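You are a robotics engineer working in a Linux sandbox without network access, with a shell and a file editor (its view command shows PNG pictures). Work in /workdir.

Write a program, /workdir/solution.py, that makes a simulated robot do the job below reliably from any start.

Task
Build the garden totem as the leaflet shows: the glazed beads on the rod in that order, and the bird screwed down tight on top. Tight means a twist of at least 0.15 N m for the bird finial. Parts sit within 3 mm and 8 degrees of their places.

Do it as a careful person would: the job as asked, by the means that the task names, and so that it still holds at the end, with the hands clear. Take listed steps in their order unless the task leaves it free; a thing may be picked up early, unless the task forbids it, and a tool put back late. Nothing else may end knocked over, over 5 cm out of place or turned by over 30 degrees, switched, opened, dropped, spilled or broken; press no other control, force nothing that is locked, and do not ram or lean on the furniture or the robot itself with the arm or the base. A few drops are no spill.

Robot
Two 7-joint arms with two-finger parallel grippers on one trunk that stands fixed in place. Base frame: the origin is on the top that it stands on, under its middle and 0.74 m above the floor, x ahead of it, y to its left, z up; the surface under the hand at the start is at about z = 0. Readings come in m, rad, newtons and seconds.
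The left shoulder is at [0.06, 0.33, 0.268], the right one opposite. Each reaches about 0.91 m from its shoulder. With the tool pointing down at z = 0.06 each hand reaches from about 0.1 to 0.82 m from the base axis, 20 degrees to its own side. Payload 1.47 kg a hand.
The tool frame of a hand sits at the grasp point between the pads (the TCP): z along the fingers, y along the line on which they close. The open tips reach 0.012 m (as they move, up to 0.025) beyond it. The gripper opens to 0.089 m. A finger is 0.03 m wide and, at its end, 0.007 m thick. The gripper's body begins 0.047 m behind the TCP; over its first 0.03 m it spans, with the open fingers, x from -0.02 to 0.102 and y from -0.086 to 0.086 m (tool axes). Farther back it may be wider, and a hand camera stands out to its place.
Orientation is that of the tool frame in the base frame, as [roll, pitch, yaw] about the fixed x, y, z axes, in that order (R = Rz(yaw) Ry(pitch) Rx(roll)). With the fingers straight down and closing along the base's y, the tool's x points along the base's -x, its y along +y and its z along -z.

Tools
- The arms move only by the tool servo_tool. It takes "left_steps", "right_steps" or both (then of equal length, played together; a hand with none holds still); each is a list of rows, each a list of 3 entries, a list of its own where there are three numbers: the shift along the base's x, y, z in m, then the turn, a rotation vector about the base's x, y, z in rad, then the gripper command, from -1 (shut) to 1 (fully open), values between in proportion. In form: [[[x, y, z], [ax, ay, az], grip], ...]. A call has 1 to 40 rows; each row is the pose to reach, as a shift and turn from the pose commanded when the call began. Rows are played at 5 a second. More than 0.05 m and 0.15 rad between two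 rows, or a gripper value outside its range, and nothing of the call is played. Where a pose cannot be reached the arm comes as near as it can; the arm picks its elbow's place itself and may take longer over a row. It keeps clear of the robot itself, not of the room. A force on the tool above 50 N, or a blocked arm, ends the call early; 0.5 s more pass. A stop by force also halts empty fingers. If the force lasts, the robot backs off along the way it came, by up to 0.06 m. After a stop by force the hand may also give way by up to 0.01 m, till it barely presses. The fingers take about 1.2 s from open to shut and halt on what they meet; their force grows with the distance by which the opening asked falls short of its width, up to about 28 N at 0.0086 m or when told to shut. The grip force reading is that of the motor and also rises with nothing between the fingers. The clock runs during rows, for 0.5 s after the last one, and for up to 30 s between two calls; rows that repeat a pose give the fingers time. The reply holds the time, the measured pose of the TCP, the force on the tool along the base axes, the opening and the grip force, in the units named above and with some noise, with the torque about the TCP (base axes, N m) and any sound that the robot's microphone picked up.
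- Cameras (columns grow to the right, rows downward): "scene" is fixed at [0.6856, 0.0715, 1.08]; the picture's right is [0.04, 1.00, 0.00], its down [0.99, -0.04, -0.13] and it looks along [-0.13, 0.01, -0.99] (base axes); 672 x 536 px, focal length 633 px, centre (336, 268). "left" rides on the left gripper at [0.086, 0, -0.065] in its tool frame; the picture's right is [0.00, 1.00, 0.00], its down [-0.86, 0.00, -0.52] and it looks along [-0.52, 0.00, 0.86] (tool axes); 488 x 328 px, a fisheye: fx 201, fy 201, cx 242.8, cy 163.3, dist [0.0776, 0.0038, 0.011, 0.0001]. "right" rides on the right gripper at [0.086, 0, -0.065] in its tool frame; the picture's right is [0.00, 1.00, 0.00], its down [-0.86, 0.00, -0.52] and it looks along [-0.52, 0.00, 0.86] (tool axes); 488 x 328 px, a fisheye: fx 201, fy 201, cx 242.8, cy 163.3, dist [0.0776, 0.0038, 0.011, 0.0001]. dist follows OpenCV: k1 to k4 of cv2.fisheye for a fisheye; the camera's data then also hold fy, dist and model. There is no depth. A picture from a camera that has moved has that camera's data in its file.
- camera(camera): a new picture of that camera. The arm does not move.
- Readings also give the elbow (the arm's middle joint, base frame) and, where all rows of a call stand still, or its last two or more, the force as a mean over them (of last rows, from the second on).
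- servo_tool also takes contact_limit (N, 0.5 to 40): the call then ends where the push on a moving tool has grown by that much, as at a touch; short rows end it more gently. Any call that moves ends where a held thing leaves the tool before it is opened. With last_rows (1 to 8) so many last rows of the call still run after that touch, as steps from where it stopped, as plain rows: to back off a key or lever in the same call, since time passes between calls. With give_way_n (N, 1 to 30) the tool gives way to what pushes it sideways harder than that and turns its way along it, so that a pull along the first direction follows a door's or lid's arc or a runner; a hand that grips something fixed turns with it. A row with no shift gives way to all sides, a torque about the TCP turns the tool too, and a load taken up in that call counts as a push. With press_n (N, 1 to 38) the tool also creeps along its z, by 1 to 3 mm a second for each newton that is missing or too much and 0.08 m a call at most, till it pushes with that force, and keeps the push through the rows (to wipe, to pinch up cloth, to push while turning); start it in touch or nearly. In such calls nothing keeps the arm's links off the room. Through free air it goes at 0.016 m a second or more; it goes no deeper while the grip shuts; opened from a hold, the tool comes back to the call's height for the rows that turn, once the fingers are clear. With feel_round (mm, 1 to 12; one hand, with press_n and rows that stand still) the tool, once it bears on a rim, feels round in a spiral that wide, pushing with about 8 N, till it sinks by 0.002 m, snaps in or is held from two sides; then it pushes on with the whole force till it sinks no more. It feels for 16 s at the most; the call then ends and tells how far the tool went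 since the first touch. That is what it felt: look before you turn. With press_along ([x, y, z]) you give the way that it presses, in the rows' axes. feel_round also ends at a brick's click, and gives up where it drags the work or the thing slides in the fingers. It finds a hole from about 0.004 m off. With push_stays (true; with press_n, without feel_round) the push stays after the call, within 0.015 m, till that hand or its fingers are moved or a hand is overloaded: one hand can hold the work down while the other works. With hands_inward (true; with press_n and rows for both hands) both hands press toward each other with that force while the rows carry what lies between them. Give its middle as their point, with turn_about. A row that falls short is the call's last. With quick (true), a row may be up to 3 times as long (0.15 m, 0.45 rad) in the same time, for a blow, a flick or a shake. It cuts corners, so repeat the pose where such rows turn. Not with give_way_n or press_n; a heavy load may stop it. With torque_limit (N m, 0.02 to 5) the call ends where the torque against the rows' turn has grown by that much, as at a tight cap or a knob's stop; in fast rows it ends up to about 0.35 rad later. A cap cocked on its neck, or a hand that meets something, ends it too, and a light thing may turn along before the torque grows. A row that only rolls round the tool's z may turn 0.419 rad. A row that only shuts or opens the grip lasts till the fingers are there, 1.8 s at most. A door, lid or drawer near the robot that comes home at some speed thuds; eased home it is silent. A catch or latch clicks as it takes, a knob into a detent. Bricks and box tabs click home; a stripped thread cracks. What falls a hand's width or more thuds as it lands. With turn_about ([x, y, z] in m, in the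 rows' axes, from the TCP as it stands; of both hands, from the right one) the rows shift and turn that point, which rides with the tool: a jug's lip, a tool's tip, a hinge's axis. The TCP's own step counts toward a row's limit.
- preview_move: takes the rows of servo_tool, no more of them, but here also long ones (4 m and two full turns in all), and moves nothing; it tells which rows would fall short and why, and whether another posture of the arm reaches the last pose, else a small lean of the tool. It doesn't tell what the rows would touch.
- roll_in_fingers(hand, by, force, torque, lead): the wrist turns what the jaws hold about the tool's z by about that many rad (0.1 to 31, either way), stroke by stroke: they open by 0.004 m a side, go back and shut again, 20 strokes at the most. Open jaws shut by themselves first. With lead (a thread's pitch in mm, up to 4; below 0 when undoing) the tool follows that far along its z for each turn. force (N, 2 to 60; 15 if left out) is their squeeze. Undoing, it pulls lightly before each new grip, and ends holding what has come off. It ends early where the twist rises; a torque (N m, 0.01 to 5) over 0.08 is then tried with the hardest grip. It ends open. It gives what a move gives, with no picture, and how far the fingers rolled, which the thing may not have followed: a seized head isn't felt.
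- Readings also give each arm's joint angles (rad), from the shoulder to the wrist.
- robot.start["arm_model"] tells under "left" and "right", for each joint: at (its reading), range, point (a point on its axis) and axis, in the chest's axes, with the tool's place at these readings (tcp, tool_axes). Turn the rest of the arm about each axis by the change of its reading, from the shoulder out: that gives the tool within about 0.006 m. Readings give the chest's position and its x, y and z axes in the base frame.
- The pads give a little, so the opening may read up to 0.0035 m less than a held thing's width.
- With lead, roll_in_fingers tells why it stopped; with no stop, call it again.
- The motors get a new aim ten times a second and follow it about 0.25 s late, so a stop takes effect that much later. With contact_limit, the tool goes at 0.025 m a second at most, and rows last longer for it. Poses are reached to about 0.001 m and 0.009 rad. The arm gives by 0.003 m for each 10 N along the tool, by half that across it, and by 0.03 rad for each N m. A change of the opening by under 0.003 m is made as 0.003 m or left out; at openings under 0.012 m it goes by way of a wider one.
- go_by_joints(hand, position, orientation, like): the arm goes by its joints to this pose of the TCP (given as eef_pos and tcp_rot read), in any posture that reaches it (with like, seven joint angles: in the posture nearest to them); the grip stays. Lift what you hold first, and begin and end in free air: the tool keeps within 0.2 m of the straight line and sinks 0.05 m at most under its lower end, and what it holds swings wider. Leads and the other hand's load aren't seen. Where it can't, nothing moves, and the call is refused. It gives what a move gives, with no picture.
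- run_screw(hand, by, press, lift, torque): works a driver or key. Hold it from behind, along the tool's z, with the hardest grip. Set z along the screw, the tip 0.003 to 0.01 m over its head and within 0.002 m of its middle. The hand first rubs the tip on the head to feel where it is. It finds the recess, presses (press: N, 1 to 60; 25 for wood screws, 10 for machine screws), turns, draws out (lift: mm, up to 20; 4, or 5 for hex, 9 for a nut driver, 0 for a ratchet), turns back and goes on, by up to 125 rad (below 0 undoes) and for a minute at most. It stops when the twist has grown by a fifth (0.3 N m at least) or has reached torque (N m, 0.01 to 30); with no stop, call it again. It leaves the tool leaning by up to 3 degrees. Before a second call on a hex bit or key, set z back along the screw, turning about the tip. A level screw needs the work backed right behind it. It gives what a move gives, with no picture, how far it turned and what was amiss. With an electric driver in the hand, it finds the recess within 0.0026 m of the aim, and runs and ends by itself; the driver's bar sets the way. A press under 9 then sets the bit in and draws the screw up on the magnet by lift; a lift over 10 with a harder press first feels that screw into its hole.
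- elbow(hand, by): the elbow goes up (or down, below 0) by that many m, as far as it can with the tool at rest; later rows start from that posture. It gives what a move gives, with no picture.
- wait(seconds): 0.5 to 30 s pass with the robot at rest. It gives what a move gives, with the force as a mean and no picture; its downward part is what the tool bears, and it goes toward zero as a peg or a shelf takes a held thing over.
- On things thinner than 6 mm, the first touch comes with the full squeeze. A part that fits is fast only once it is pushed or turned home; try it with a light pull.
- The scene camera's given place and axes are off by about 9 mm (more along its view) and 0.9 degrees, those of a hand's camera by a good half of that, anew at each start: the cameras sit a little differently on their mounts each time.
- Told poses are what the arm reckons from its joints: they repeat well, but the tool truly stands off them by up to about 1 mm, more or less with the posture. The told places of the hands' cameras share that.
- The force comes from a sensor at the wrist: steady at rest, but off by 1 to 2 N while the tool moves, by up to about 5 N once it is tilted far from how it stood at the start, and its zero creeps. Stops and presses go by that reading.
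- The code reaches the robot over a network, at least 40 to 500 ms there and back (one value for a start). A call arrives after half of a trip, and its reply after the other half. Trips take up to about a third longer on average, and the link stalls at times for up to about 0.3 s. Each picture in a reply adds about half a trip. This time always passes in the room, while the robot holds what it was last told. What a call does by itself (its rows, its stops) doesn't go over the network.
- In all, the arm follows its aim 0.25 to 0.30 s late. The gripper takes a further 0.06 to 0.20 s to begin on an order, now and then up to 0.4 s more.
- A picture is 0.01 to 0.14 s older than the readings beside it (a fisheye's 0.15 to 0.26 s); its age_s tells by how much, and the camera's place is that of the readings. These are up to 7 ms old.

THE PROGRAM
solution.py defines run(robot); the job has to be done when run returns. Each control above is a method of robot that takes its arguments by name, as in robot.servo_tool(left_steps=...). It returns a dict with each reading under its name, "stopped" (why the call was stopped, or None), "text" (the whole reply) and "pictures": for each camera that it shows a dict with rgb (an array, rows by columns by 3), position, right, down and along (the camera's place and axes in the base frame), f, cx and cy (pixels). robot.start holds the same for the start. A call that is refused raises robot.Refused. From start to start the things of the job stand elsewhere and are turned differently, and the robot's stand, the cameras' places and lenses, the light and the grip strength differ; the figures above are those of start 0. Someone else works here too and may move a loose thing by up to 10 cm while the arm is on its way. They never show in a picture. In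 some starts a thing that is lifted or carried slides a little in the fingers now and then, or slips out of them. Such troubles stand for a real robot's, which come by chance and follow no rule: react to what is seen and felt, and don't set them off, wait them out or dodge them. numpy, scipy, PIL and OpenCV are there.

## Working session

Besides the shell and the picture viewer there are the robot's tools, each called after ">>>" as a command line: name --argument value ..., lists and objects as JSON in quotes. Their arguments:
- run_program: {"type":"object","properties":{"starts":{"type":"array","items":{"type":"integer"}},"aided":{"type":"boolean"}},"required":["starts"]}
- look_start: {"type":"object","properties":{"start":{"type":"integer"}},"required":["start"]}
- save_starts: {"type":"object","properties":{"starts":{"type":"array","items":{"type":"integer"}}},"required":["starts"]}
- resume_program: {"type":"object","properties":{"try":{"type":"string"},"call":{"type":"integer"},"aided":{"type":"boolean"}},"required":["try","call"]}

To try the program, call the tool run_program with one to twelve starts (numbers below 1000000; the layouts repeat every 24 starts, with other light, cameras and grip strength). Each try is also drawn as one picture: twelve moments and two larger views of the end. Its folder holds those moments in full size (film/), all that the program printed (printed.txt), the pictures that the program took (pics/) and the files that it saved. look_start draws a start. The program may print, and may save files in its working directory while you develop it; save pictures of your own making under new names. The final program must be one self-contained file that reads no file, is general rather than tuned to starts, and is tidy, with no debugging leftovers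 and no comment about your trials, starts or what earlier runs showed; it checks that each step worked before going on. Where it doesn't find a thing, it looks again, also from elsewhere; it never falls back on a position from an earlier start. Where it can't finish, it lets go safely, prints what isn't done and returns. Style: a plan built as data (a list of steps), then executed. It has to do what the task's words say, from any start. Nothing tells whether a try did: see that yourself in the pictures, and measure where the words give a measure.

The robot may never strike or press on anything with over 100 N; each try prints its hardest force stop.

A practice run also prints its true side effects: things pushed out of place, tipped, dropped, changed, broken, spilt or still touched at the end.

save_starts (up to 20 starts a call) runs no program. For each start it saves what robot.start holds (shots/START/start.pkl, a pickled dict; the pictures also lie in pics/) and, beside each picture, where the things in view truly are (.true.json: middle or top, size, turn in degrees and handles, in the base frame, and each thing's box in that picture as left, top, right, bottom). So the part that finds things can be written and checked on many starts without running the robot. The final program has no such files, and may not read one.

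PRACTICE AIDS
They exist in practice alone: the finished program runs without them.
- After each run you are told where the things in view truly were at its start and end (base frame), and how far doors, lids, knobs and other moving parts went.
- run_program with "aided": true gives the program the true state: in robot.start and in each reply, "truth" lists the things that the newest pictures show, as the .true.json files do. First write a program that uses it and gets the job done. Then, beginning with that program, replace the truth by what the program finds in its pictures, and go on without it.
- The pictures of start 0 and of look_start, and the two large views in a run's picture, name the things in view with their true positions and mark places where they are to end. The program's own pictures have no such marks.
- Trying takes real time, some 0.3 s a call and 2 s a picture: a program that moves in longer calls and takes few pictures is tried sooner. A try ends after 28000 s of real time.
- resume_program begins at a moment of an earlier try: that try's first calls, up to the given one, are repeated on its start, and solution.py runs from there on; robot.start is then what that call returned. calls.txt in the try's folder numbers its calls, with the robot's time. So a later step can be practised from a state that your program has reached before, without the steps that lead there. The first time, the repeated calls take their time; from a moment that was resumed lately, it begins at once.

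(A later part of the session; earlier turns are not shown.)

```bash
cd /workdir && cat src/60_arm.py src/70_scout.py
```

```text
# ---------------------------------------------------------------- one arm

OPEN = 0.0888
PAD = 0.015              # half width of a finger
TRAVEL_ROOM = 0.02
EYE, GAZE = np.array([0.086, 0, -0.065]), unit([-0.517, 0, 0.856])      # the hand camera, in tool axes


def finger_tip(gap):
    """How far the finger tips reach beyond the TCP at an opening."""
    return np.sqrt(0.055 ** 2 - (gap / 2 - 0.009) ** 2) - 0.030


def finger_points(gap):
    """Points on both fingers, in tool axes."""
    tip, across = finger_tip(gap), [-PAD, 0.0, PAD]
    one = np.vstack([grid(across, [0, 0.007], [0]), grid(across[::2], [0, 0.008], [-0.014]),
                     grid(across[::2], [0, 0.014], [-0.024]), grid(across[::2], [0.02], [-0.04]),
                     grid(across, [0.034], [-0.058])]) + [0, gap / 2, tip]
    return np.vstack([one, one * [1, -1, 1]])


def palm_gap(points):
    """Distance from points in tool axes to the hand's body and camera."""
    return np.minimum.reduce([box_gap(points, [-0.02, -0.07, -0.1], [0.02, 0.07, -0.047]),
                              box_gap(points, [0.02, -0.02, -0.1], [0.118, 0.02, -0.052]),
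                              box_gap(points, [-0.0375, -0.04, -0.3], [0.0375, 0.04, -0.1])])


HAND_POINTS = np.vstack([grid([-0.02, 0.02], [-0.05, -0.025, 0, 0.025, 0.05], [-0.047, -0.077]),
                         grid([-0.02, 0.02], [-0.07, 0.07], [-0.075]),
                         grid([-0.0375, 0.0375], [-0.02, 0, 0.02], [-0.105, -0.15]),
                         grid([0.05], [-0.02, 0.02], [-0.075]),
                         grid([0.074, 0.106], [-0.023, 0, 0.023], [-0.048]),
                         grid([0.123], [-0.023, 0, 0.023], [-0.085])])
# Balls that cover the links: from joint point, to joint point, share of the way, offset along the link's hinge, radius.
LINK_BALLS = np.array([(0, 2, 0.0, 0.068, 0.058), (0, 2, 0.2, 0.068, 0.058), (0, 2, 0.4, 0.05, 0.06),
                       (0, 2, 0.45, 0, 0.06), (0, 2, 0.75, 0, 0.06), (3, 4, 0.0, 0.04, 0.062), (3, 4, 0.0, -0.04, 0.062),
                       (3, 4, 0.25, 0, 0.09), (3, 4, 0.5, 0, 0.085), (3, 4, 0.75, 0, 0.09), (3, 4, 1.0, 0, 0.085),
                       (5, 6, 0.5, 0, 0.07), (5, 6, 1.0, 0, 0.05)])
POST_RADIUS, COLUMN_RADIUS = 0.08, 0.068


class Arm:
    """Motion of one arm, with checks of its way against the room and the robot itself."""

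    def __init__(self, robot, name, room, readings):
        self.robot, self.name, self.room, self.readings = robot, name, room, readings
        self.chain = Chain(robot.start["arm_model"][name], np.array(robot.start["chest position"]))
        self.camera = Camera(robot, name)
        self.other = None
        self.grip = 1.0
        self.load = self.held = None        # the name of the part in the fingers, and its pose in tool axes
        self.parking = None
        self.random = np.random.default_rng(0)

    def reading(self, key):
        return np.array(self.readings[f"{self.name}_{key}"])

    @property
    def q(self):
        return self.reading("joint angles")

    @property
    def pose(self):
        return Pose(self.reading("eef_pos"), Rotation.from_euler("xyz", self.reading("tcp_rot")).as_matrix())

    @property
    def gap(self):
        return float(self.reading("finger_gap"))

    def call(self, tool, **arguments):
        try:
            reply = getattr(self.robot, tool)(**arguments)
        except self.robot.Refused as refusal:
            raise Trouble(f"{tool} was refused: {refusal}")
        self.readings.update(reply)
        return reply

    # ---- checking postures and ways

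    def balls(self, q):
        """Tool places and axes, and the middles of the link balls."""
        p, R, points, axes = self.chain.forward(q)
        first, last = LINK_BALLS[:, :2].astype(int).T
        a, b, side = points[:, first], points[:, last], axes[:, np.maximum(first, 1)] * self.chain.axes[0, 2]
        return p, R, a + LINK_BALLS[:, 2, None] * (b - a) + LINK_BALLS[:, 3, None] * side

    def column_gap(self, points):
        return cylinder_gap(points - self.chain.shoulder * [1, 1, 0], COLUMN_RADIUS, 0, 0.32)

    def body_gap(self, points):
        """Distance to the robot's post and the other arm."""
        p, R, balls = self.other.balls(self.other.q[None])
        centres = np.vstack([balls[0], Pose(p[0], R[0]).outward([[0, 0, -0.04], [0.06, 0, -0.09]])])
        radii = np.r_[LINK_BALLS[:, 4], 0.09, 0.06]
        gap = (np.linalg.norm(points[..., None, :] - centres, axis=-1) - radii).min(-1)
        return np.minimum.reduce([gap, cylinder_gap(points, POST_RADIUS, 0, 1), self.other.column_gap(points)])

    def link_room(self, q):
        """Least distance of the links from everything else."""
        balls, room, radii = self.balls(q)[2], self.room, LINK_BALLS[:, 4]
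        gap = np.minimum.reduce([balls[..., 2] - PARTS_TOP + 0.02, room.totem_gap(balls), room.furniture_gap(balls),
                                 self.body_gap(balls) + 0.02]) - radii
        return np.minimum(gap.min(1), (self.column_gap(balls[:, -3:]) - radii[-3:] + 0.02).min(1))

    def hand_room(self, p, R, gaps, skip=None):
        """Least distance of the hand from the ground and totem, and from everything else."""
        local = np.vstack([HAND_POINTS] + [finger_points(gap) for gap in gaps])
        points, room = p[:, None] + local @ R.transpose(0, 2, 1), self.room
        others = np.minimum.reduce([room.parts_gap(points, skip), room.furniture_gap(points), self.column_gap(points)])
        return np.minimum(room.ground_gap(points), room.totem_gap(points)).min(1), others.min(1)

    def free_room(self, q):
        """Least distance of the whole arm, with what it holds, from everything else and from the layer of parts."""
        p, R, _ = self.balls(q)
        room, local = self.room, np.vstack([HAND_POINTS, finger_points(self.gap)])
        points = p[:, None] + local @ R.transpose(0, 2, 1)
        rod = room.foot.p + np.arange(0.06, ROD_TOP, 0.02)[:, None] * UP
        hand = p[:, None] + np.array([[0, 0, -0.03], [0.06, 0, -0.09]]) @ R.transpose(0, 2, 1)
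        gaps = [points[..., 2] - PARTS_TOP, room.totem_gap(points), room.furniture_gap(points), self.column_gap(points),
                palm_gap((rod - p[:, None]) @ R), self.body_gap(hand) - 0.07, room.totem_gap(p[:, None]) - self.gap / 2]
        if self.load:
            held = (p + R @ self.held.p)[:, None]
            gaps += [gap - SHAPES[self.load].bound
                     for gap in (held[..., 2] - PARTS_TOP, room.totem_gap(held), room.furniture_gap(held))]
        return np.minimum.reduce([self.link_room(q)] + [gap.min(1) for gap in gaps])

    def turret_range(self):
        """How far the first joint can turn either way before the shoulder comes near the furniture."""
        turns = np.linspace(self.chain.low[0], self.chain.high[0], 120)
        q = np.tile(self.q, (len(turns) + 1, 1))
        q[1:, 0] = turns
        gap = self.room.furniture_gap(self.balls(q)[2][:, 0]) - LINK_BALLS[0, 4]
        blocked = turns[gap[1:] < min(1.3 * TRAVEL_ROOM, gap[0])]
        return (blocked[blocked < q[0, 0]].max(initial=turns[0]) + 0.05,
                blocked[blocked > q[0, 0]].min(initial=turns[-1]) - 0.05)

    def best_postures(self, ways):
        """For each way (a list of tool poses joined by straight lines) the best first posture and its cost."""
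        costs, postures = np.full(len(ways), np.inf), np.zeros((len(ways), 7))
        if not ways:
            return costs, postures
        first, owner = self.chain.postures([way[0] for way in ways], self.q, self.turret_range())
        if not len(first):
            return costs, postures
        q, good = first, np.ones(len(first), bool)
        spare, room, moved = self.chain.spare(q), self.link_room(q), np.zeros(len(q))
        good &= room > 0.5 * TRAVEL_ROOM
        for k in range(1, len(ways[0])):
            for share in (0.33, 0.67, 1.0):
                poses = [way[k - 1].toward(way[k], share) for way in ways]
                after, reached = self.chain.follow(q, np.array([pose.p for pose in poses])[owner],
                                                   np.array([pose.R for pose in poses])[owner], 4)
                moved += np.abs(after - q).max(1)
                q, good = after, good & reached
                spare, room = np.minimum(spare, self.chain.spare(q)), np.minimum(room, self.link_room(q))
        cost = (0.15 * np.linalg.norm(first - self.q, axis=1) + 0.6 * moved
                + 4 * np.maximum(0.5 - spare, 0) + 25 * np.maximum(0.05 - room, 0))
        cost[~good | (spare < 0.1) | (room < 0.005)] = np.inf
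        for k in np.argsort(-cost):
            costs[owner[k]], postures[owner[k]] = cost[k], first[k]
        return costs, postures

    def legs_clear(self, starts, ends, ease):
        """Which moves by joints stay clear, and close enough to the straight line for the robot to accept them."""
        share = np.linspace(0, 1, 24)
        q = starts[:, None] + share[:, None] * (ends - starts)[:, None]
        p = self.chain.forward(q.reshape(-1, 7))[0].reshape(len(q), -1, 3)
        line = p[:, :1] + share[:, None] * (p[:, -1:] - p[:, :1])
        good = (np.linalg.norm(p - line, axis=-1).max(1) < 0.17)
        good &= p[..., 2].min(1) > np.minimum(p[:, 0, 2], p[:, -1, 2]) - 0.04
        if good.any():
            room = self.free_room(q[good].reshape(-1, 7)).reshape(good.sum(), -1)
            gone = np.linalg.norm(p[good][:, :, None] - ease[0], axis=-1)
            good[good] = (room >= np.minimum(TRAVEL_ROOM, (ease[1] + 0.15 * gone).min(-1))).all(1)
        return good

    def stopovers(self, ends, count):
        """Free postures scattered about the way between two postures, mostly higher up."""
        random = self.random
        share = np.clip(random.uniform(-0.25, 1.25, (count, 1)), 0, 1)
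        scatter = random.uniform(0, 1, (count, 1))
        q = ends[0] + share * (ends[1] - ends[0]) + scatter * random.normal(0, 0.4, (count, 7))
        q = np.clip(q, self.chain.low + 0.15, self.chain.high - 0.15)
        first, last = self.chain.forward(ends)[0]
        p = first + share * (last - first) + scatter * random.normal(0, 0.12, (count, 3)) * [1, 1, 0]
        p[:, 2] += random.uniform(0, 1, count) * np.maximum(0.45 - p[:, 2], 0.08)
        q, reached = self.chain.follow(q, p, self.chain.forward(q)[1], 10, self.turret_range())
        q = q[reached & (self.chain.spare(q) > 0.1)]
        return q[self.free_room(q) > 1.2 * TRAVEL_ROOM]

    def route(self, goal):
        """Postures that lead from the present one to the goal through free air, if there are any."""
        ends = np.array([self.q, goal])
        ease = self.chain.forward(ends)[0], self.free_room(ends) - 4 * MM
        if self.legs_clear(ends[:1], ends[1:], ease)[0]:
            return [goal]
        for count in (60, 250):
            nodes = np.vstack([ends, self.stopovers(ends, count)])
            lengths = 1 + np.linalg.norm(nodes[:, None] - nodes, axis=-1) ** 1.3
            lengths[0, 1] = lengths[1, 0] = np.inf
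            clear = np.zeros(lengths.shape, bool)
            for _ in range(count):
                way, before = [0], dijkstra(lengths, indices=1, return_predecessors=True)[1]
                while before[way[-1]] >= 0:
                    way.append(before[way[-1]])
                if way[-1] != 1:
                    break
                a, b = np.array(way[:-1]), np.array(way[1:])
                a, b = a[~clear[a, b]], b[~clear[a, b]]
                clear[a, b] = clear[b, a] = good = self.legs_clear(nodes[a], nodes[b], ease)
                if good.all():
                    return list(nodes[way[1:]])
                lengths[a[~good], b[~good]] = lengths[b[~good], a[~good]] = np.inf
        return None

    # ---- moving

    def travel(self, postures, costs):
        """Go by joints to the cheapest of some postures that there is a way to; tells which one it was."""
        costs, route = np.array(costs, float), None
        for _ in range(4):
            if route is None and np.isfinite(costs).any():
                k = int(np.argmin(costs))
                route = self.route(postures[k])
                costs += 3 * (np.linalg.norm((postures - postures[k])[:, :6], axis=1) < 1.2)
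                costs[k] = np.inf
        if route is None:
            raise OutOfReach(f"the {self.name} arm finds no clear way")
        for q in route:
            p, R, _, _ = self.chain.forward(q[None])
            reply = self.call("go_by_joints", hand=self.name, position=p[0].tolist(),
                              orientation=Rotation.from_matrix(R[0]).as_euler("xyz").tolist(), like=q.tolist())
            if reply["stopped"]:
                raise Trouble(f"the {self.name} arm was stopped on its way: {reply['stopped']}")
        return k

    def begin(self, ways, extra_costs=0.0):
        """Go to the beginning of the best of some ways; gives that way."""
        costs, postures = self.best_postures(ways)
        return ways[self.travel(postures, costs + extra_costs)]

    def park(self):
        """Go where the arm is out of the other's way and off the parts."""
        if self.parking is None:
            around = self.chain.shoulder * [1, 1, 0] + 0.38 * UP
            poses = [Pose(around + radius * out, leaning(np.arctan2(out[1], out[0]) + heading, 0))
                     for out in CIRCLE[CIRCLE[:, 0] > -0.1] for radius in (0.3, 0.4) for heading in (-0.8, 0.8, -2.2, 2.2)]
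            costs, postures = self.best_postures([[pose] for pose in poses])
            places = self.room.board.inward([pose.p for pose in poses])
            costs += 25 * np.maximum(0.33 - box_gap(places, -BOARD - UP, BOARD + UP), 0)
            costs += 25 * np.maximum(0.5 - np.linalg.norm(places[:, :2], axis=1), 0)
            costs[(self.free_room(postures) < TRAVEL_ROOM) | (places[:, 1] < 0.16 - self.room.back)] = np.inf
            self.parking = postures[self.travel(postures, costs)]
        elif np.abs(self.q - self.parking).max() > 0.3:
            self.travel(self.parking[None], [0.0])

    def play(self, rows, **limits):
        """Play rows of servo_tool; tells why the call was stopped, if it was."""
        return self.call("servo_tool", **{f"{self.name}_steps": rows}, **limits)["stopped"]

    def slide(self, *poses, step=0.025, rest=2, **limits):
        """Move the tool in straight lines through the poses."""
        start = last = self.pose
        rows = []
        for pose in poses:
            count = max(np.linalg.norm(pose.p - last.p) / step,
                        np.linalg.norm(turn_vector(pose.R @ last.R.T)) / 0.12, 1)
            for share in np.linspace(0, 1, int(np.ceil(count - 1e-6)) + 1)[1:]:
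                between = last.toward(pose, share)
                rows.append([(between.p - start.p).tolist(), turn_vector(between.R @ start.R.T).tolist(), self.grip])
            last = pose
        return self.play(rows + rows[-1:] * rest, **limits)

    def shift(self, by, **options):
        return self.slide(self.pose.shifted(by), **options)

    def settle(self, pose):
        """Bring the tool to a pose as closely as the arm can."""
        for _ in range(3):
            if np.linalg.norm((pose.p - self.pose.p)[:2]) > 0.35 * MM or abs(pose.p[2] - self.pose.p[2]) > MM:
                self.slide(pose)

    def rest(self, rows=2):
        self.play([[[0, 0, 0], [0, 0, 0], self.grip]] * rows)

    def set_gap(self, gap):
        self.grip = float(np.clip(2 * gap / OPEN - 1, -1, 1))
        self.rest(3)

    def view(self):
        """A picture from the hand's camera, once the arm has come to rest."""
        self.rest()
        return self.camera.view()


# ---------------------------------------------------------------- looking about

class Scout:
    """Keeps the room's places true to what the cameras show."""

    def __init__(self, robot, room, arms):
        self.robot, self.room, self.arms = robot, room, arms
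        self.scene = Camera(robot, "scene")

    def arms_for(self, place):
        """Both arms, the one that is better placed for a point first."""
        return sorted(self.arms, key=lambda arm: abs(np.linalg.norm((place - arm.chain.shoulder)[:2]) - 0.42))

    def look(self, arm, target, distance, slant, unlike=()):
        """A picture of a target, about `slant` off the plumb line, from another side than the views in `unlike`."""
        arm.other.park()
        lean = slant - angle_between(GAZE, UP)
        headings, steeper, farther = grid(np.arange(16) * np.pi / 8, [-0.5, -0.25, 0, 0.25], [0, 0.4]).T
        turns = np.array([leaning(heading, lean + more) for heading, more in zip(headings, steeper)])
        eyes = target - distance * (1 + farther[:, None]) * (turns @ GAZE)
        costs, postures = arm.best_postures([[Pose(eye - R @ EYE, R)] for eye, R in zip(eyes, turns)])
        costs += 2 * np.abs(steeper) + 3 * farther
        if np.linalg.norm((target - self.room.foot.p)[:2]) > FOOT_RADIUS:
            costs += 4 * self.room.hidden(eyes, target + 0.01 * UP, 0.0) + self.room.hidden(eyes, target, 0.02)
        for view in unlike:
            costs += 5 * np.maximum(unit(eyes - target) @ unit(view.pose.p - target) - 0.5, 0)
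        costs[arm.free_room(postures) < TRAVEL_ROOM] = np.inf
        arm.travel(postures, costs)
        return arm.view()

    def find_bench(self):
        """Find the board, the leaflet and the foot roughly. The robot stands on the bench's deep side."""
        room, cameras = self.room, [self.scene] + [arm.camera for arm in self.arms]
        views = [View(self.robot.start["pictures"][camera.name], camera) for camera in cameras]
        for again in range(3):
            if again:
                for arm in self.arms:
                    arm.shift(0.06 * UP)
                views += [camera.view() for camera in cameras]
            board, board_seen = find_rim("board", views, flat_pose(0.5, 0, 0), (0.25, 0.35, np.pi / 2), 0.035, 0.012)
            room.board = board @ flat_pose(0, 0, np.pi * (board.inward([0, 0, 0])[1] > 0))
            room.leaflet, leaflet_seen = find_rim("leaflet", views, room.board @ flat_pose(0, -0.3, 0),
                                                  (0.15, 0.08, 0.3), 0.02, 0.012)
            if self.find_foot(views) and board_seen > 0.6 and leaflet_seen > 0.3:
                break
        else:
            raise Trouble("the board, the foot or the leaflet is not to be seen")
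        room.back = max(-BENCH[0, 1], *(0.085 - room.board.inward(arm.chain.shoulder)[1] for arm in self.arms))
        self.note_parts(views)
        for arm in self.arms:
            if arm.pose.p[2] < 0.3:
                arm.shift((0.3 - arm.pose.p[2]) * UP)

    def find_foot(self, views):
        foot, seen = find_rim("foot", views, self.room.board, (0.25, 0.12, 0), 0.02, 0.012)
        if seen > 0.4:
            self.room.foot = Pose(foot.p)
        return seen > 0.4

    def note_parts(self, views):
        """Note the loose parts that are new in the views, or gone from their places and seen elsewhere."""
        room = self.room
        for name in set(SHAPES) - set(room.stack) - {arm.load for arm in self.arms}:
            if name in room.loose:
                points = room.loose[name].p + 0.012 * CIRCLE
                clear = [view for view in views
                         if view.shows(view.pixels(points)).all() and not room.hidden(view.pose.p, points[0])]
                if not clear or any(view.finds(SHAPES[name].glaze, points).mean() > 0.3 for view in clear):
                    continue
            places = likely_places(name, views, room)
            if places:
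                room.loose[name] = Pose(places[0])

    def calibrate(self, arm):
        """Learn where a hand's camera truly sits, from looks at the foot and the beads round it."""
        room, views = self.room, []
        for distance, slant in ((0.36, 0.55), (0.24, 0.8), (0.42, 0.3), (0.22, 0.9), (0.3, 0.7)):
            try:
                views.append(self.look(arm, room.foot.p + 0.04 * UP, distance, slant, views))
            except OutOfReach:
                continue
        if len(views) < 3 or not self.find_foot(views):
            raise Trouble(f"the {arm.name} camera gets too few looks at the foot")
        marks = fit_mount(arm.camera, views, [(FOOT, room.foot)], (16, 10, 6, 4))
        room.foot = marks[0][1]
        self.note_parts(views)
        for name in (name for name in room.loose if name != "bird"):
            fit = standing_fit(name, views, crossing(name, views, room.loose[name].p, room), room)
            if fit.quality > 0.4 and room.support(fit.pose.p, fit.shape.radius) is not None:
                marks.append((fit.shape, fit.pose))
        room.foot = fit_mount(arm.camera, views, marks, (4, 3, 2.5))[0][1]
        if Fit(FOOT, room.foot, views, [MM, MM, 0, 0, 0, 0], (2.5,)).quality < 0.5:
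            raise Trouble(f"the {arm.name} camera's pictures do not agree")
        return views

    def survey(self):
        """Calibrate both hand cameras, and find the board and the leaflet exactly."""
        room = self.room
        for arm in sorted(self.arms, key=lambda arm: np.linalg.norm(arm.pose.p - room.foot.p)):
            arm.park()
        self.note_parts([self.scene.view()])
        views = [view for arm in self.arms for view in self.calibrate(arm)]
        room.board = find_rim("board", views, room.board, (0.04, 0.02, 0.04), 0.01, 0.004)[0]
        room.leaflet = find_rim("leaflet", views, room.leaflet, (0.04, 0.03, 0.06), 0.012, 0.005)[0]
        room.leaflet_doubt = 0.01

    def look_by_any(self, target, distance, slant, unlike=()):
        for arm in self.arms_for(target):
            try:
                return self.look(arm, target, distance, slant, unlike)
            except OutOfReach:
                continue

    def search(self, name):
        """Places to try for a part: where it was seen last, then what ever more looks over the bench show."""
        room = self.room
        if name in room.loose:
            yield room.loose[name].p
        for arm in self.arms:
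            arm.park()
        yield from likely_places(name, [self.scene.view()], room)[:2]
        for x, y in ((-0.2, 0), (0.2, 0), (-0.45, 0), (0.45, 0), (0, -0.12), (-0.4, -0.35), (0.4, -0.35), (0, -0.5)):
            view = self.look_by_any(room.board.outward([x, y, 0]), 0.4, 0.4)
            if view:
                yield from likely_places(name, [view], room)[:2]

    def examine(self, name, place):
        """The pose of a part near a place, from close looks; also brings its neighbours up to date."""
        room, views, unseen = self.room, [], 0
        while len(views) < 4 and unseen < 2:
            view = self.look_by_any(place, 0.19, 0.85, views[-2:])
            if view is None:
                break
            views.append(view)
            self.note_parts([view])
            near = [p for p in likely_places(name, [view], room) if np.linalg.norm(p - place) < 0.15]
            place, unseen = near[0] if near else place, unseen + (not near)
            fit = resting_fit(name, views[-2:], place, room) if len(views) > 1 else None
            if fit and fit.worst > 0.4:
                for other, pose in room.loose.items():
                    if other != name and np.linalg.norm(pose.p - place) < 0.17:
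                        beside = resting_fit(other, views[-2:], pose.p, room)
                        room.loose[other] = beside.pose if beside.worst > 0.3 else pose
                return fit.pose

    def locate(self, name):
        for place in self.search(name):
            pose = self.examine(name, place)
            if pose:
                self.room.loose[name] = pose
                return pose
        raise Trouble(f"the {name} is nowhere to be seen")

    def sight_foot(self, view):
        """Take the foot's place from a view; tells whether the view shows it well enough."""
        fit = Fit(FOOT, self.room.foot, [view], [0.004, 0.004, 0, 0, 0, 0], (8, 4, 2.5))
        if fit.quality > 0.4:
            self.room.foot = fit.pose
        return fit.quality > 0.4

    def seek_foot(self, arm):
        """Look for the foot with one arm's camera, from one side after the other."""
        views = []
        for _ in range(3):
            views.append(self.look(arm, self.room.foot.p + 0.04 * UP, 0.34, 0.6, views))
            if self.sight_foot(views[-1]) or (self.find_foot(views[-1:]) and self.sight_foot(views[-1])):
                return
        raise Trouble("the foot is not to be seen")

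    def on_rod(self, name, views, headings=(0.0,)):
        """The fit of a part at its seat on the rod, if the views show it about there."""
        seat, spin = self.room.seat(name), 0.3 * (len(headings) > 1)
        fit = max((Fit(SHAPES[name], Pose(seat, turn(heading * UP)), views, [2 * MM, 2 * MM, 0.005, 0.02, 0.02, spin],
                       (10, 5, 2.5)) for heading in headings), key=lambda fit: fit.quality)
        if fit.quality > 0.3 and np.linalg.norm((fit.pose.p - seat)[:2]) < 0.006:
            return fit

    def side_views(self, name, count):
        """Pictures of a part's seat on the rod, from different sides."""
        views = []
        for _ in range(count):
            view = self.look_by_any(self.room.seat(name), 0.22, 1.1, views)
            if view is None:
                raise Trouble("there is no way to look at the totem")
            self.sight_foot(view)
            views.append(view)
        return views
```

```bash
cd /workdir && cat src/75_grasps.py dev/devtools.py dev/fake.py dev/lib.py dev/tail_cal.py dev/t_plan0.py
```

```text
# ---------------------------------------------------------------- ways to hold a part

SLACK = 0.007                       # room beside each open finger
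HOVER = 0.005                       # height over the rod's top from which a part is put on
HEADINGS = np.arange(24) * np.pi / 12
LEANS = np.radians([-90, -75, -60, -45, -30, -15, 0, 15, 26, 33, 40, 50, 60, 75, 90])
PAD_MARGINS = {0.012: 0.0, 0.009: 0.3, 0.0065: 0.7, 0.0047: 1.2, 0.0036: 1.8}      # contact to pad's rim: cost
SOCKET_WIDTH, BODY_WIDTH = 0.029, 0.026


class Grasp:
    """A pose of the tool round a part. Grasps of one `family` differ only in how deep they take the part."""

    def __init__(self, part, tool, width, cost, family):
        self.part, self.tool, self.width, self.cost, self.family = part, tool, width, cost, family
        self.held = tool.inverse() @ part

    def way(self):
        """From above, at right angles to the line on which the fingers close."""
        across = self.tool.R[:, 1]
        return [self.tool.shifted(0.075 * unit(UP - across * across[2])), self.tool]


def pinches(part, point, axes, width, family):
    """Grasps that pinch a point of a part, with the pads' low corners reaching less and less far past it."""
    R = part.R @ axes
    if R[2, 2] > -0.4 or abs(R[2, 1]) > 0.6:
        return []
    low_side = np.clip(-R[2, 0] / 0.25, -1, 1)
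    return [Grasp(part, Pose(part.outward(point) - R @ [low_side * (PAD - margin), 0, finger_tip(width) - margin], R),
                  width, cost + 3 * R[2, 1] ** 2 + 1 + R[2, 2], family) for margin, cost in PAD_MARGINS.items()]


def spins(name, pose):
    """All poses that a bead looks the same in, beginning with its y axis level."""
    level = unit(np.cross(UP, pose.axis)) if abs(pose.axis[2]) < 0.9999 else pose.R[:, 1]
    R = np.column_stack([np.cross(level, pose.axis), level, pose.axis])
    flips = [R] if SHAPES[name].waist else [R, R @ turn([0, np.pi, 0])]
    return [Pose(pose.p, flip @ turn(heading * UP)) for flip in flips for heading in HEADINGS]


def waist_grasps(name, pose):
    shape = SHAPES[name]
    return [grasp for k, part in enumerate(spins(name, pose)) for lean in LEANS
            for grasp in pinches(part, shape.waist * UP, leaning(0, lean), 2 * shape.radius, (k, lean))]


def end_grasps(name, pose):
    """Grasps by the two ends, for a part that lies on its side."""
    point, width = ([-0.009, 0, -0.006], 0.042) if name == "bird" else ([0, 0, 0], SHAPES[name].height)
    return [grasp for flip in (-1, 1) for heading in HEADINGS
            for grasp in pinches(pose, point, turn(heading * UP) @ turn([flip * np.pi / 2, 0, 0]), width,
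                                 ("ends", flip, heading))]


def socket_grasps(pose):
    """Grasps of the lying bird by its socket, the camera at the socket's end, so that the body stays free."""
    grasps = []
    for roll in HEADINGS:
        for pitch in (0.0, 0.3, 0.6):
            axes = turn(roll * UP) @ leaning(0, np.pi / 2 + pitch)
            R = pose.R @ axes
            for margin, cost in ((0.009, 0.0), (0.006, 0.8)):
                contact = [-0.008 + 0.002 * pitch, 0, finger_tip(SOCKET_WIDTH) - margin + 0.003 * pitch]
                tool = Pose(pose.outward([0, 0, -0.0205]) - R @ contact, R)
                if R[2, 2] < -0.6:
                    grasps.append(Grasp(pose, tool, SOCKET_WIDTH, cost + 3 * pitch + 6 * R[2, 1] ** 2, (roll, pitch)))
    return grasps


def body_grasps(pose):
    """The two grasps of the bird from over its back, in which it is screwed on."""
    return [Grasp(pose, pose @ Pose((finger_tip(BODY_WIDTH) - 0.009) * UP, leaning(heading, 0)), BODY_WIDTH, 0.0, heading)
            for heading in (0, np.pi)]


def tool_arrays(poses):
    return np.array([pose.p for pose in poses]), np.array([pose.R for pose in poses])


def clear_grasps(arm, name, grasps):
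    """The best grasp of each family at which the hand touches nothing else."""
    best = {}
    for width in {grasp.width for grasp in grasps}:
        alike = [grasp for grasp in grasps if grasp.width == width]
        ground, others = arm.hand_room(*tool_arrays([grasp.tool for grasp in alike]), [width, width + 2 * SLACK], name)
        for grasp, below, beside in zip(alike, ground, others):
            grasp.cost += 300 * max(0.004 - below, 0) + 120 * max(0.015 - beside, 0)
            if below > 1.2 * MM and beside > 0 and grasp.cost < best.get(grasp.family, (np.inf,))[0]:
                best[grasp.family] = grasp.cost, grasp
    return [grasp for _, grasp in best.values()]


def passes_rod(arm, name, held, width):
    """Whether a bead that is held like this can go down to its seat with the hand clear of the rod and the stack."""
    room = arm.room
    seat = room.seat(name)
    tool = Pose(seat) @ held.inverse()
    rod = tool.inward(seat + np.linspace(0, ROD_TOP - seat[2], 40)[:, None] * UP)
    hand = tool.outward(np.vstack([HAND_POINTS, finger_points(width), finger_points(width + 2 * SLACK)]))
    return tool.axis[2] < 0.15 and palm_gap(rod).min() > ROD_RADIUS + 3 * MM and room.totem_gap(hand).min() > 0.7 * MM


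def over_rod(room, name, height=HOVER):
    return room.foot.p + UP * (ROD_TOP + SHAPES[name].height / 2 + height)


def rod_ways(arm, name, held, width):
    """Ways onto the rod from all sides: a place to look from, over the rod, at the seat, and away; with costs."""
    room, ways = arm.room, []
    for heading in HEADINGS:
        hover, seated = (Pose(p, turn(heading * UP)) @ held.inverse() for p in (over_rod(room, name), room.seat(name)))
        back = 0.03 * UP - 0.08 * (hover.R @ GAZE) * [1, 1, 0]
        ways.append([hover.shifted(back), hover, seated, seated.shifted(-0.08 * seated.axis)])
    beside = np.minimum(*(arm.hand_room(*tool_arrays([way[k] for way in ways]), [width + 2 * SLACK], name)[1]
                          for k in (2, 3)))
    return ways, np.where(beside > 0.005, 100 * np.maximum(0.03 - beside, 0), np.inf)


def threading_grasps(arm, name, pose):
    """The grasps of a bead in which this arm can also put it on the rod."""
    grasps, passing, costs = [], {}, {}
    for grasp in waist_grasps(name, pose):
        key = (grasp.family[1], *np.round(grasp.held.p, 3))
        if key not in passing:
            passing[key] = passes_rod(arm, name, grasp.held, grasp.width)
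        if passing[key]:
            grasps.append(grasp)
    grasps = clear_grasps(arm, name, grasps)
    for grasp in grasps:
        lean = grasp.family[1]
        if lean not in costs:
            ways, extra = rod_ways(arm, name, grasp.held, grasp.width)
            costs[lean] = (arm.best_postures(ways)[0] + extra).min()
        grasp.cost += 0.5 * costs[lean]
    return grasps


def resting_ways(arm, lay):
    """Ways to put the held part down on a free spot of the board, upright if it can be, else as it lay; with costs."""
    room, name, shape = arm.room, arm.load, SHAPES[arm.load]
    spots = room.board.outward(grid(np.arange(-0.24, 0.25, 0.04), [-0.09, -0.03, 0.03, 0.09], [BOARD[2]]))
    free = np.minimum(room.parts_gap(spots + 0.015 * UP, name), room.totem_gap(spots))
    stretch = sum(np.abs(np.linalg.norm(spots - a.chain.shoulder * [1, 1, 0], axis=1) - 0.45) for a in (arm, arm.other))
    spot_costs = 60 * np.maximum(0.11 - free, 0) + 30 * np.maximum(0.2 - room.leaflet_gap(spots), 0) + 3 * stretch
    ways, costs = [], []
    for R, cost in ((np.eye(3), 0.0), (lay.R, 4.0)):
        tool = Pose(shape.depth(R) * UP, R) @ arm.held.inverse()
        lift = max(1.5 * MM - tool.outward(np.vstack([HAND_POINTS, finger_points(arm.width)]))[:, 2].min(), 0)
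        if lift < 0.006:
            for k in np.argsort(spot_costs)[:8]:
                for heading in HEADINGS[::2]:
                    down = Pose(spots[k] + lift * UP, turn(heading * UP)) @ tool
                    ways.append([down.shifted(0.075 * UP), down])
                    costs.append(cost + spot_costs[k] + 500 * lift)
    if not ways:
        raise Trouble(f"the {name} cannot be put down as it is held")
    ground, others = arm.hand_room(*tool_arrays([way[1] for way in ways]), [arm.width + 2 * SLACK], name)
    return ways, np.where((ground > 0) & (others > 0.01), costs, np.inf)


def meeting_ways(giver):
    """Poses of the giver at which the other hand can take the bird by its body, and that hand's grasps; with costs."""
    taker, room, random = giver.other, giver.room, giver.random
    gives, takes = [], []
    while len(gives) < 400:
        place = room.board.outward(random.uniform([-0.3, -0.1, 0.13], [0.3, 0.1, 0.26]))
        toward = place - giver.chain.shoulder
        heading = np.arctan2(toward[1], toward[0]) + random.uniform(-1.5, 1.5)
        give = Pose(place, leaning(heading, random.uniform(0.3, 1.5)) @ turn(random.uniform(-0.5, 0.5) * UP))
        take = body_grasps(give @ giver.held)[len(gives) % 2].tool
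        if room.totem_gap(place[None])[0] > 0.09:
            gives.append([give, give.shifted(-0.12 * give.axis)])
            takes.append([take.shifted(-0.11 * take.axis), take])
    give_costs, postures = giver.best_postures(gives)
    take_costs, _ = taker.best_postures(takes)
    near = np.minimum.reduce([giver.free_room(postures)] + [
        np.minimum(*arm.hand_room(*tool_arrays([way[k] for way in ways]), [0.05]))
        for arm, ways in ((giver, gives), (taker, takes)) for k in (0, 1)])
    heights = np.array([way[0].p[2] for way in gives])
    return postures, np.where(near > TRAVEL_ROOM, give_costs + take_costs + 8 * heights, np.inf)


def steadying_ways(arm, gap):
    """Ways to set both finger tips on the foot's top, out of the sweep of the hand that turns the bird; with costs."""
    room, ways = arm.room, []
    for heading in HEADINGS:
        for lean in (-1.0, -1.15, -1.3):
            R = leaning(heading, lean)
            tips = room.foot.p + (FOOT_RIM + 0.012) * UP - 0.042 * unit(R[:, 2] * [1, 1, 0])
            over = Pose(tips - R @ [-PAD, 0, finger_tip(gap)], R)
            ways.append([over.shifted(0.02 * UP - 0.08 * over.axis), over])
    costs, postures = arm.best_postures(ways)
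    totem, others = arm.hand_room(*tool_arrays([way[1] for way in ways]), [gap])
    sweep = (cylinder_gap(arm.balls(postures)[2] - room.foot.p, 0.14, 0.27, 0.5) - LINK_BALLS[:, 4]).min(1)
    costs += 100 * np.maximum(0.03 - others, 0)
    return ways, postures, np.where((totem > 0.008) & (others > 0.008) & (sweep > 0.04), costs, np.inf)


import pickle, time
TRUE_NAMES={'ribbed drum bead':'drum','disc bead':'disc','ball bead':'ball','fluted bead':'fluted','cone bead':'cone','barrel bead':'barrel','lozenge bead':'lozenge','bird finial':'bird','totem foot':'foot','totem ware board':'board','garden totem leaflet':'leaflet'}
_LOG=open('log.txt','w'); _print=print
def vprint(*a): _print(*a,file=_LOG,flush=True)
def print(*a): _print(*a); vprint(*a)
np.set_printoptions(precision=4,suppress=True,linewidth=170)
class Spy:
    "wraps the robot, logs everything"
    def __init__(s,robot,verbose=True):
        s.r=robot; s.start=robot.start; s.Refused=robot.Refused; s.log=[]; s.truth={}; s.last=dict(robot.start); s.tag=''; s.n=0; s.verbose=verbose; s.calls=[]
        s.note(robot.start)
    def note(s,rep):
        for t in rep.get('truth') or []: s.truth[TRUE_NAMES.get(t['name'],t['name'])]=t
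        s.last.update({k:v for k,v in rep.items() if k not in('pictures','truth','arm_model')})
        for c,p in rep.get('pictures',{}).items():
            s.log.append((s.tag,c,p,{k:v for k,v in s.last.items() if k not in('pictures','truth','arm_model')},dict(s.truth)))
            if s.verbose: vprint(f'   [{s.n}] pic {len(s.log)-1} {c} {s.tag}')
    def __getattr__(s,name):
        f=getattr(s.r,name)
        def g(**k):
            s.n+=1
            try: rep=f(**k)
            except s.r.Refused as e:
                print(f'   [{s.n}] {name} REFUSED {e}'); raise
            s.note(rep)
            h=k.get('hand') or ('left' if 'left_steps' in k else 'right' if 'right_steps' in k else None)
            s.calls.append((s.n,name,k,{a:b for a,b in rep.items() if a not in('pictures','truth')}))
            if h and s.verbose and h+'_eef_pos' in rep:
                extra=[l for l in rep['text'].split('\n') if not l.startswith(('t:','left_','right_','chest','left joints','right joints'))]
                vprint(f"   [{s.n}] {name[:5]} {h[0]} t={rep['t']} p={rep[h+'_eef_pos']} F={rep[h+'_contact_force']} T={rep[h+'_ft_torque']} gap={rep[h+'_finger_gap']} g={rep[h+'_grip_force']}",
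                      np.round(rep[h+'_joint angles'],2) if name=='go_by_joints' else '', ('dq=%.2f'%np.abs(np.array(rep[h+'_joint angles'])-k['like']).max()) if 'like' in k else '', ' | '.join(extra))
            return rep
        return g
    def save(s):
        for e in s.log: e[2]['rgb']=np.asarray(e[2]['rgb'])
        pickle.dump((s.log,s.truth,s.calls,{k:v for k,v in s.start.items() if k!='pictures'}),open('log.pkl','wb'))
def true_room(T,room=None):
    room=room or Room()
    Z=lambda d:turn([0,0,np.radians(d)])
    room.board=Pose(T['board']['centre'][:2]+[0],Z(T['board']['yaw']))
    room.foot=Pose(T['foot']['centre'][:2]+[0])
    room.leaflet=Pose(T['leaflet']['centre'][:2]+[0],Z(T['leaflet']['yaw']+180))
    for n in SHAPES:
        if n in T: room.loose[n]=Pose(T[n]['centre'])
    return room
def dev_arms(spy,room):
    rd=dict(spy.start); A={h:Arm(spy,h,room,rd) for h in('left','right')}
    A['left'].other=A['right']; A['right'].other=A['left']; return A
# a kinematic stand-in for the robot: checks planning without the simulator
class Fake:
    class Refused(Exception): pass
    def __init__(s,S):
        s.start=S; s.rd={k:v for k,v in S.items() if k not in('pictures',)}; s.n=0; s.ch={h:Chain(S['arm_model'][h],np.array(S['chest position'])) for h in('left','right')}; s.legs=0
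    def setq(s,h,q):
        p,R,_,_=s.ch[h].forward(np.array(q)[None]); s.rd[h+'_joint angles']=list(q); s.rd[h+'_eef_pos']=p[0]; s.rd[h+'_tcp_rot']=Rotation.from_matrix(R[0]).as_euler('xyz')
    def go_by_joints(s,hand,position,orientation,like):
        s.setq(hand,like); s.legs+=1; return dict(s.rd,stopped=None)
    def servo_tool(s,**k):
        h='left' if 'left_steps' in k else 'right'; q=np.array(s.rd[h+'_joint angles'])[None]; p,R,_,_=s.ch[h].forward(q)
        assert len(k[h+'_steps'])<=40
        for d,r,g in k[h+'_steps']: q,ok=s.ch[h].follow(q,p+d,turn(r)@R,6)
        s.setq(h,q[0]); s.rd[h+'_finger_gap']=(g+1)/2*OPEN; return dict(s.rd,stopped=None)
def true_room(T):
    room=Room(); B=flat_pose(*T['board']['centre'][:2],np.radians(T['board']['yaw']))
    room.board=B@flat_pose(0,0,np.pi*(B.inward([0,0,0])[1]>0)); room.foot=Pose(T['foot']['centre'][:2]+[0])
    room.leaflet=flat_pose(*T['leaflet']['centre'][:2],np.radians(T['leaflet']['yaw']+180)) if 'leaflet' in T else flat_pose(.16,.055,-np.pi/2)
    for n in SHAPES:
        if n in T: room.loose[n]=Pose(T[n]['centre'])
    room.back=max(.645,*(.085-room.board.inward([.06,y,0])[1] for y in(.33,-.33)))
    return room
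def fake_arms(S,room):
    r=Fake(S); rd=dict(r.rd); A=[Arm(r,h,room,rd) for h in('left','right')]; A[0].other,A[1].other=A[1],A[0]; return r,A
import glob,pickle,json,os,sys,time
sys.path.insert(0,'/workdir/dev')
exec(''.join(open(f).read() for f in sorted(glob.glob('/workdir/src/*.py'))))
from logsheet import sheet
np.set_printoptions(precision=2,suppress=True,linewidth=170)
TRUE_NAMES={'ribbed drum bead':'drum','disc bead':'disc','ball bead':'ball','fluted bead':'fluted','cone bead':'cone','barrel bead':'barrel','lozenge bead':'lozenge','bird finial':'bird','totem foot':'foot','totem ware board':'board','garden totem leaflet':'leaflet'}
def draw(view,shape,pose,edges=None,size=300,r=None):
    rays,_,_=outline(view,shape,pose,1.5); px=view.pixels_of_rays(rays); c=(px.min(0)+px.max(0))/2
    r=r or max(np.ptp(px,axis=0).max()*0.65,20); k=size/(2*r)
    M=np.array([[k,0,size/2-k*c[0]],[0,k,size/2-k*c[1]]])
    im=cv2.warpAffine(view.rgb[:,:,::-1],M,(size,size),flags=cv2.INTER_CUBIC)
    for p in (px-c)*k+size/2: cv2.circle(im,tuple(np.round(p).astype(int).tolist()),0,(255,255,255),1)
    return im
def cam(mount=None):
    c=Camera(None,''); c.mount=mount or c.mount; return c
def shot(s):
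    S=pickle.load(open(f'/workdir/shots/{s}/start.pkl','rb')); T={}
    for c in('left','right','scene'):
        for t in json.load(open(f'/workdir/shots/{s}/pics/000_{c}.true.json'))['things']: T[TRUE_NAMES[t['name']]]=t
    return S,T
def run(robot):
    spy=Spy(robot); room=Room(); arms=list(dev_arms(spy,room).values()); sc=Scout(spy,room,arms); T=spy.truth
    try:
        sc.find_bench()
        for a in sorted(arms,key=lambda a:np.linalg.norm(a.pose.p-room.foot.p)): a.park()
        spy.tag='scene'; sc.note_parts([sc.scene.view()])
        for a in arms:
            spy.tag='cal'; t=time.process_time(); sc.calibrate(a); m=a.camera.mount
            print(a.name,(m.p*1e3).round(1),np.degrees(turn_vector(m.R)).round(2),'foot',((room.foot.p[:2]-T['foot']['centre'][:2])*1e3).round(1),'cpu %.0f'%(time.process_time()-t))
        print({n:((p.p-T[n]['centre'])[:2]*1e3).round().tolist() for n,p in room.loose.items() if n in T})
        for n in sorted(room.loose,key=lambda n:sc.arms_for(room.loose[n].p)[0].name):
            if n=='lozenge': continue
            spy.tag=n; P=room.loose[n].p; a=sc.arms_for(P)[0]; vs=[]
            try:
                for k in range(2): vs.append(sc.look(a,P,.19,.85,vs))
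            except Trouble as e: print(n,e)
    finally: spy.save()
exec(open('/workdir/dev/lib.py').read()); exec(open('/workdir/dev/fake.py').read())
class V:
    def __init__(s,a): s.pose=a.pose@Pose(EYE)
Arm.view=lambda a:V(a)
for s in eval(sys.argv[1]):
    S,T=shot(s); room=true_room(T); r,A=fake_arms(S,room); sc=Scout(r,room,A); t=time.time()
    for a in A:
        if a.pose.p[2]<.3: a.shift((.3-a.pose.p[2])*UP)
    out=[]
    try:
        for a in sorted(A,key=lambda a:np.linalg.norm(a.pose.p-room.foot.p)): a.park()
        print(s,'park',[room.board.inward(a.pose.p)[:2] for a in A],[np.array(a.turret_range()) for a in A],r.legs)
        for a in A:
            vs=[]
            for d,sl in((0.36, 0.55), (0.24, 0.8), (0.42, 0.3), (0.22, 0.9), (0.3, 0.7)):
                try: vs.append(sc.look(a,room.foot.p+.04*UP,d,sl,vs)); e=vs[-1].pose.p-room.foot.p-.04*UP; out.append('%d/%d'%(np.degrees(np.arctan2(e[1],e[0])),np.degrees(angle_between(e,UP))))
                except OutOfReach: out.append('--')
            out.append('|')
        room.leaflet_doubt=.008
        for n,P in room.loose.items():
            a=sc.arms_for(P.p)[0]; vs=[]
            try:
                for k in range(2): vs.append(sc.look(a,P.p,.19,.85,vs))
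                out.append('%s %d'%(n[:3],np.degrees(angle_between(vs[0].pose.p-P.p,vs[1].pose.p-P.p))))
            except OutOfReach: out.append(n+' FAIL%d'%len(vs))
    except Trouble as e: print('TROUBLE',e)
    print('   ',' '.join(out),'legs',r.legs,'t %.0f'%(time.time()-t))
```

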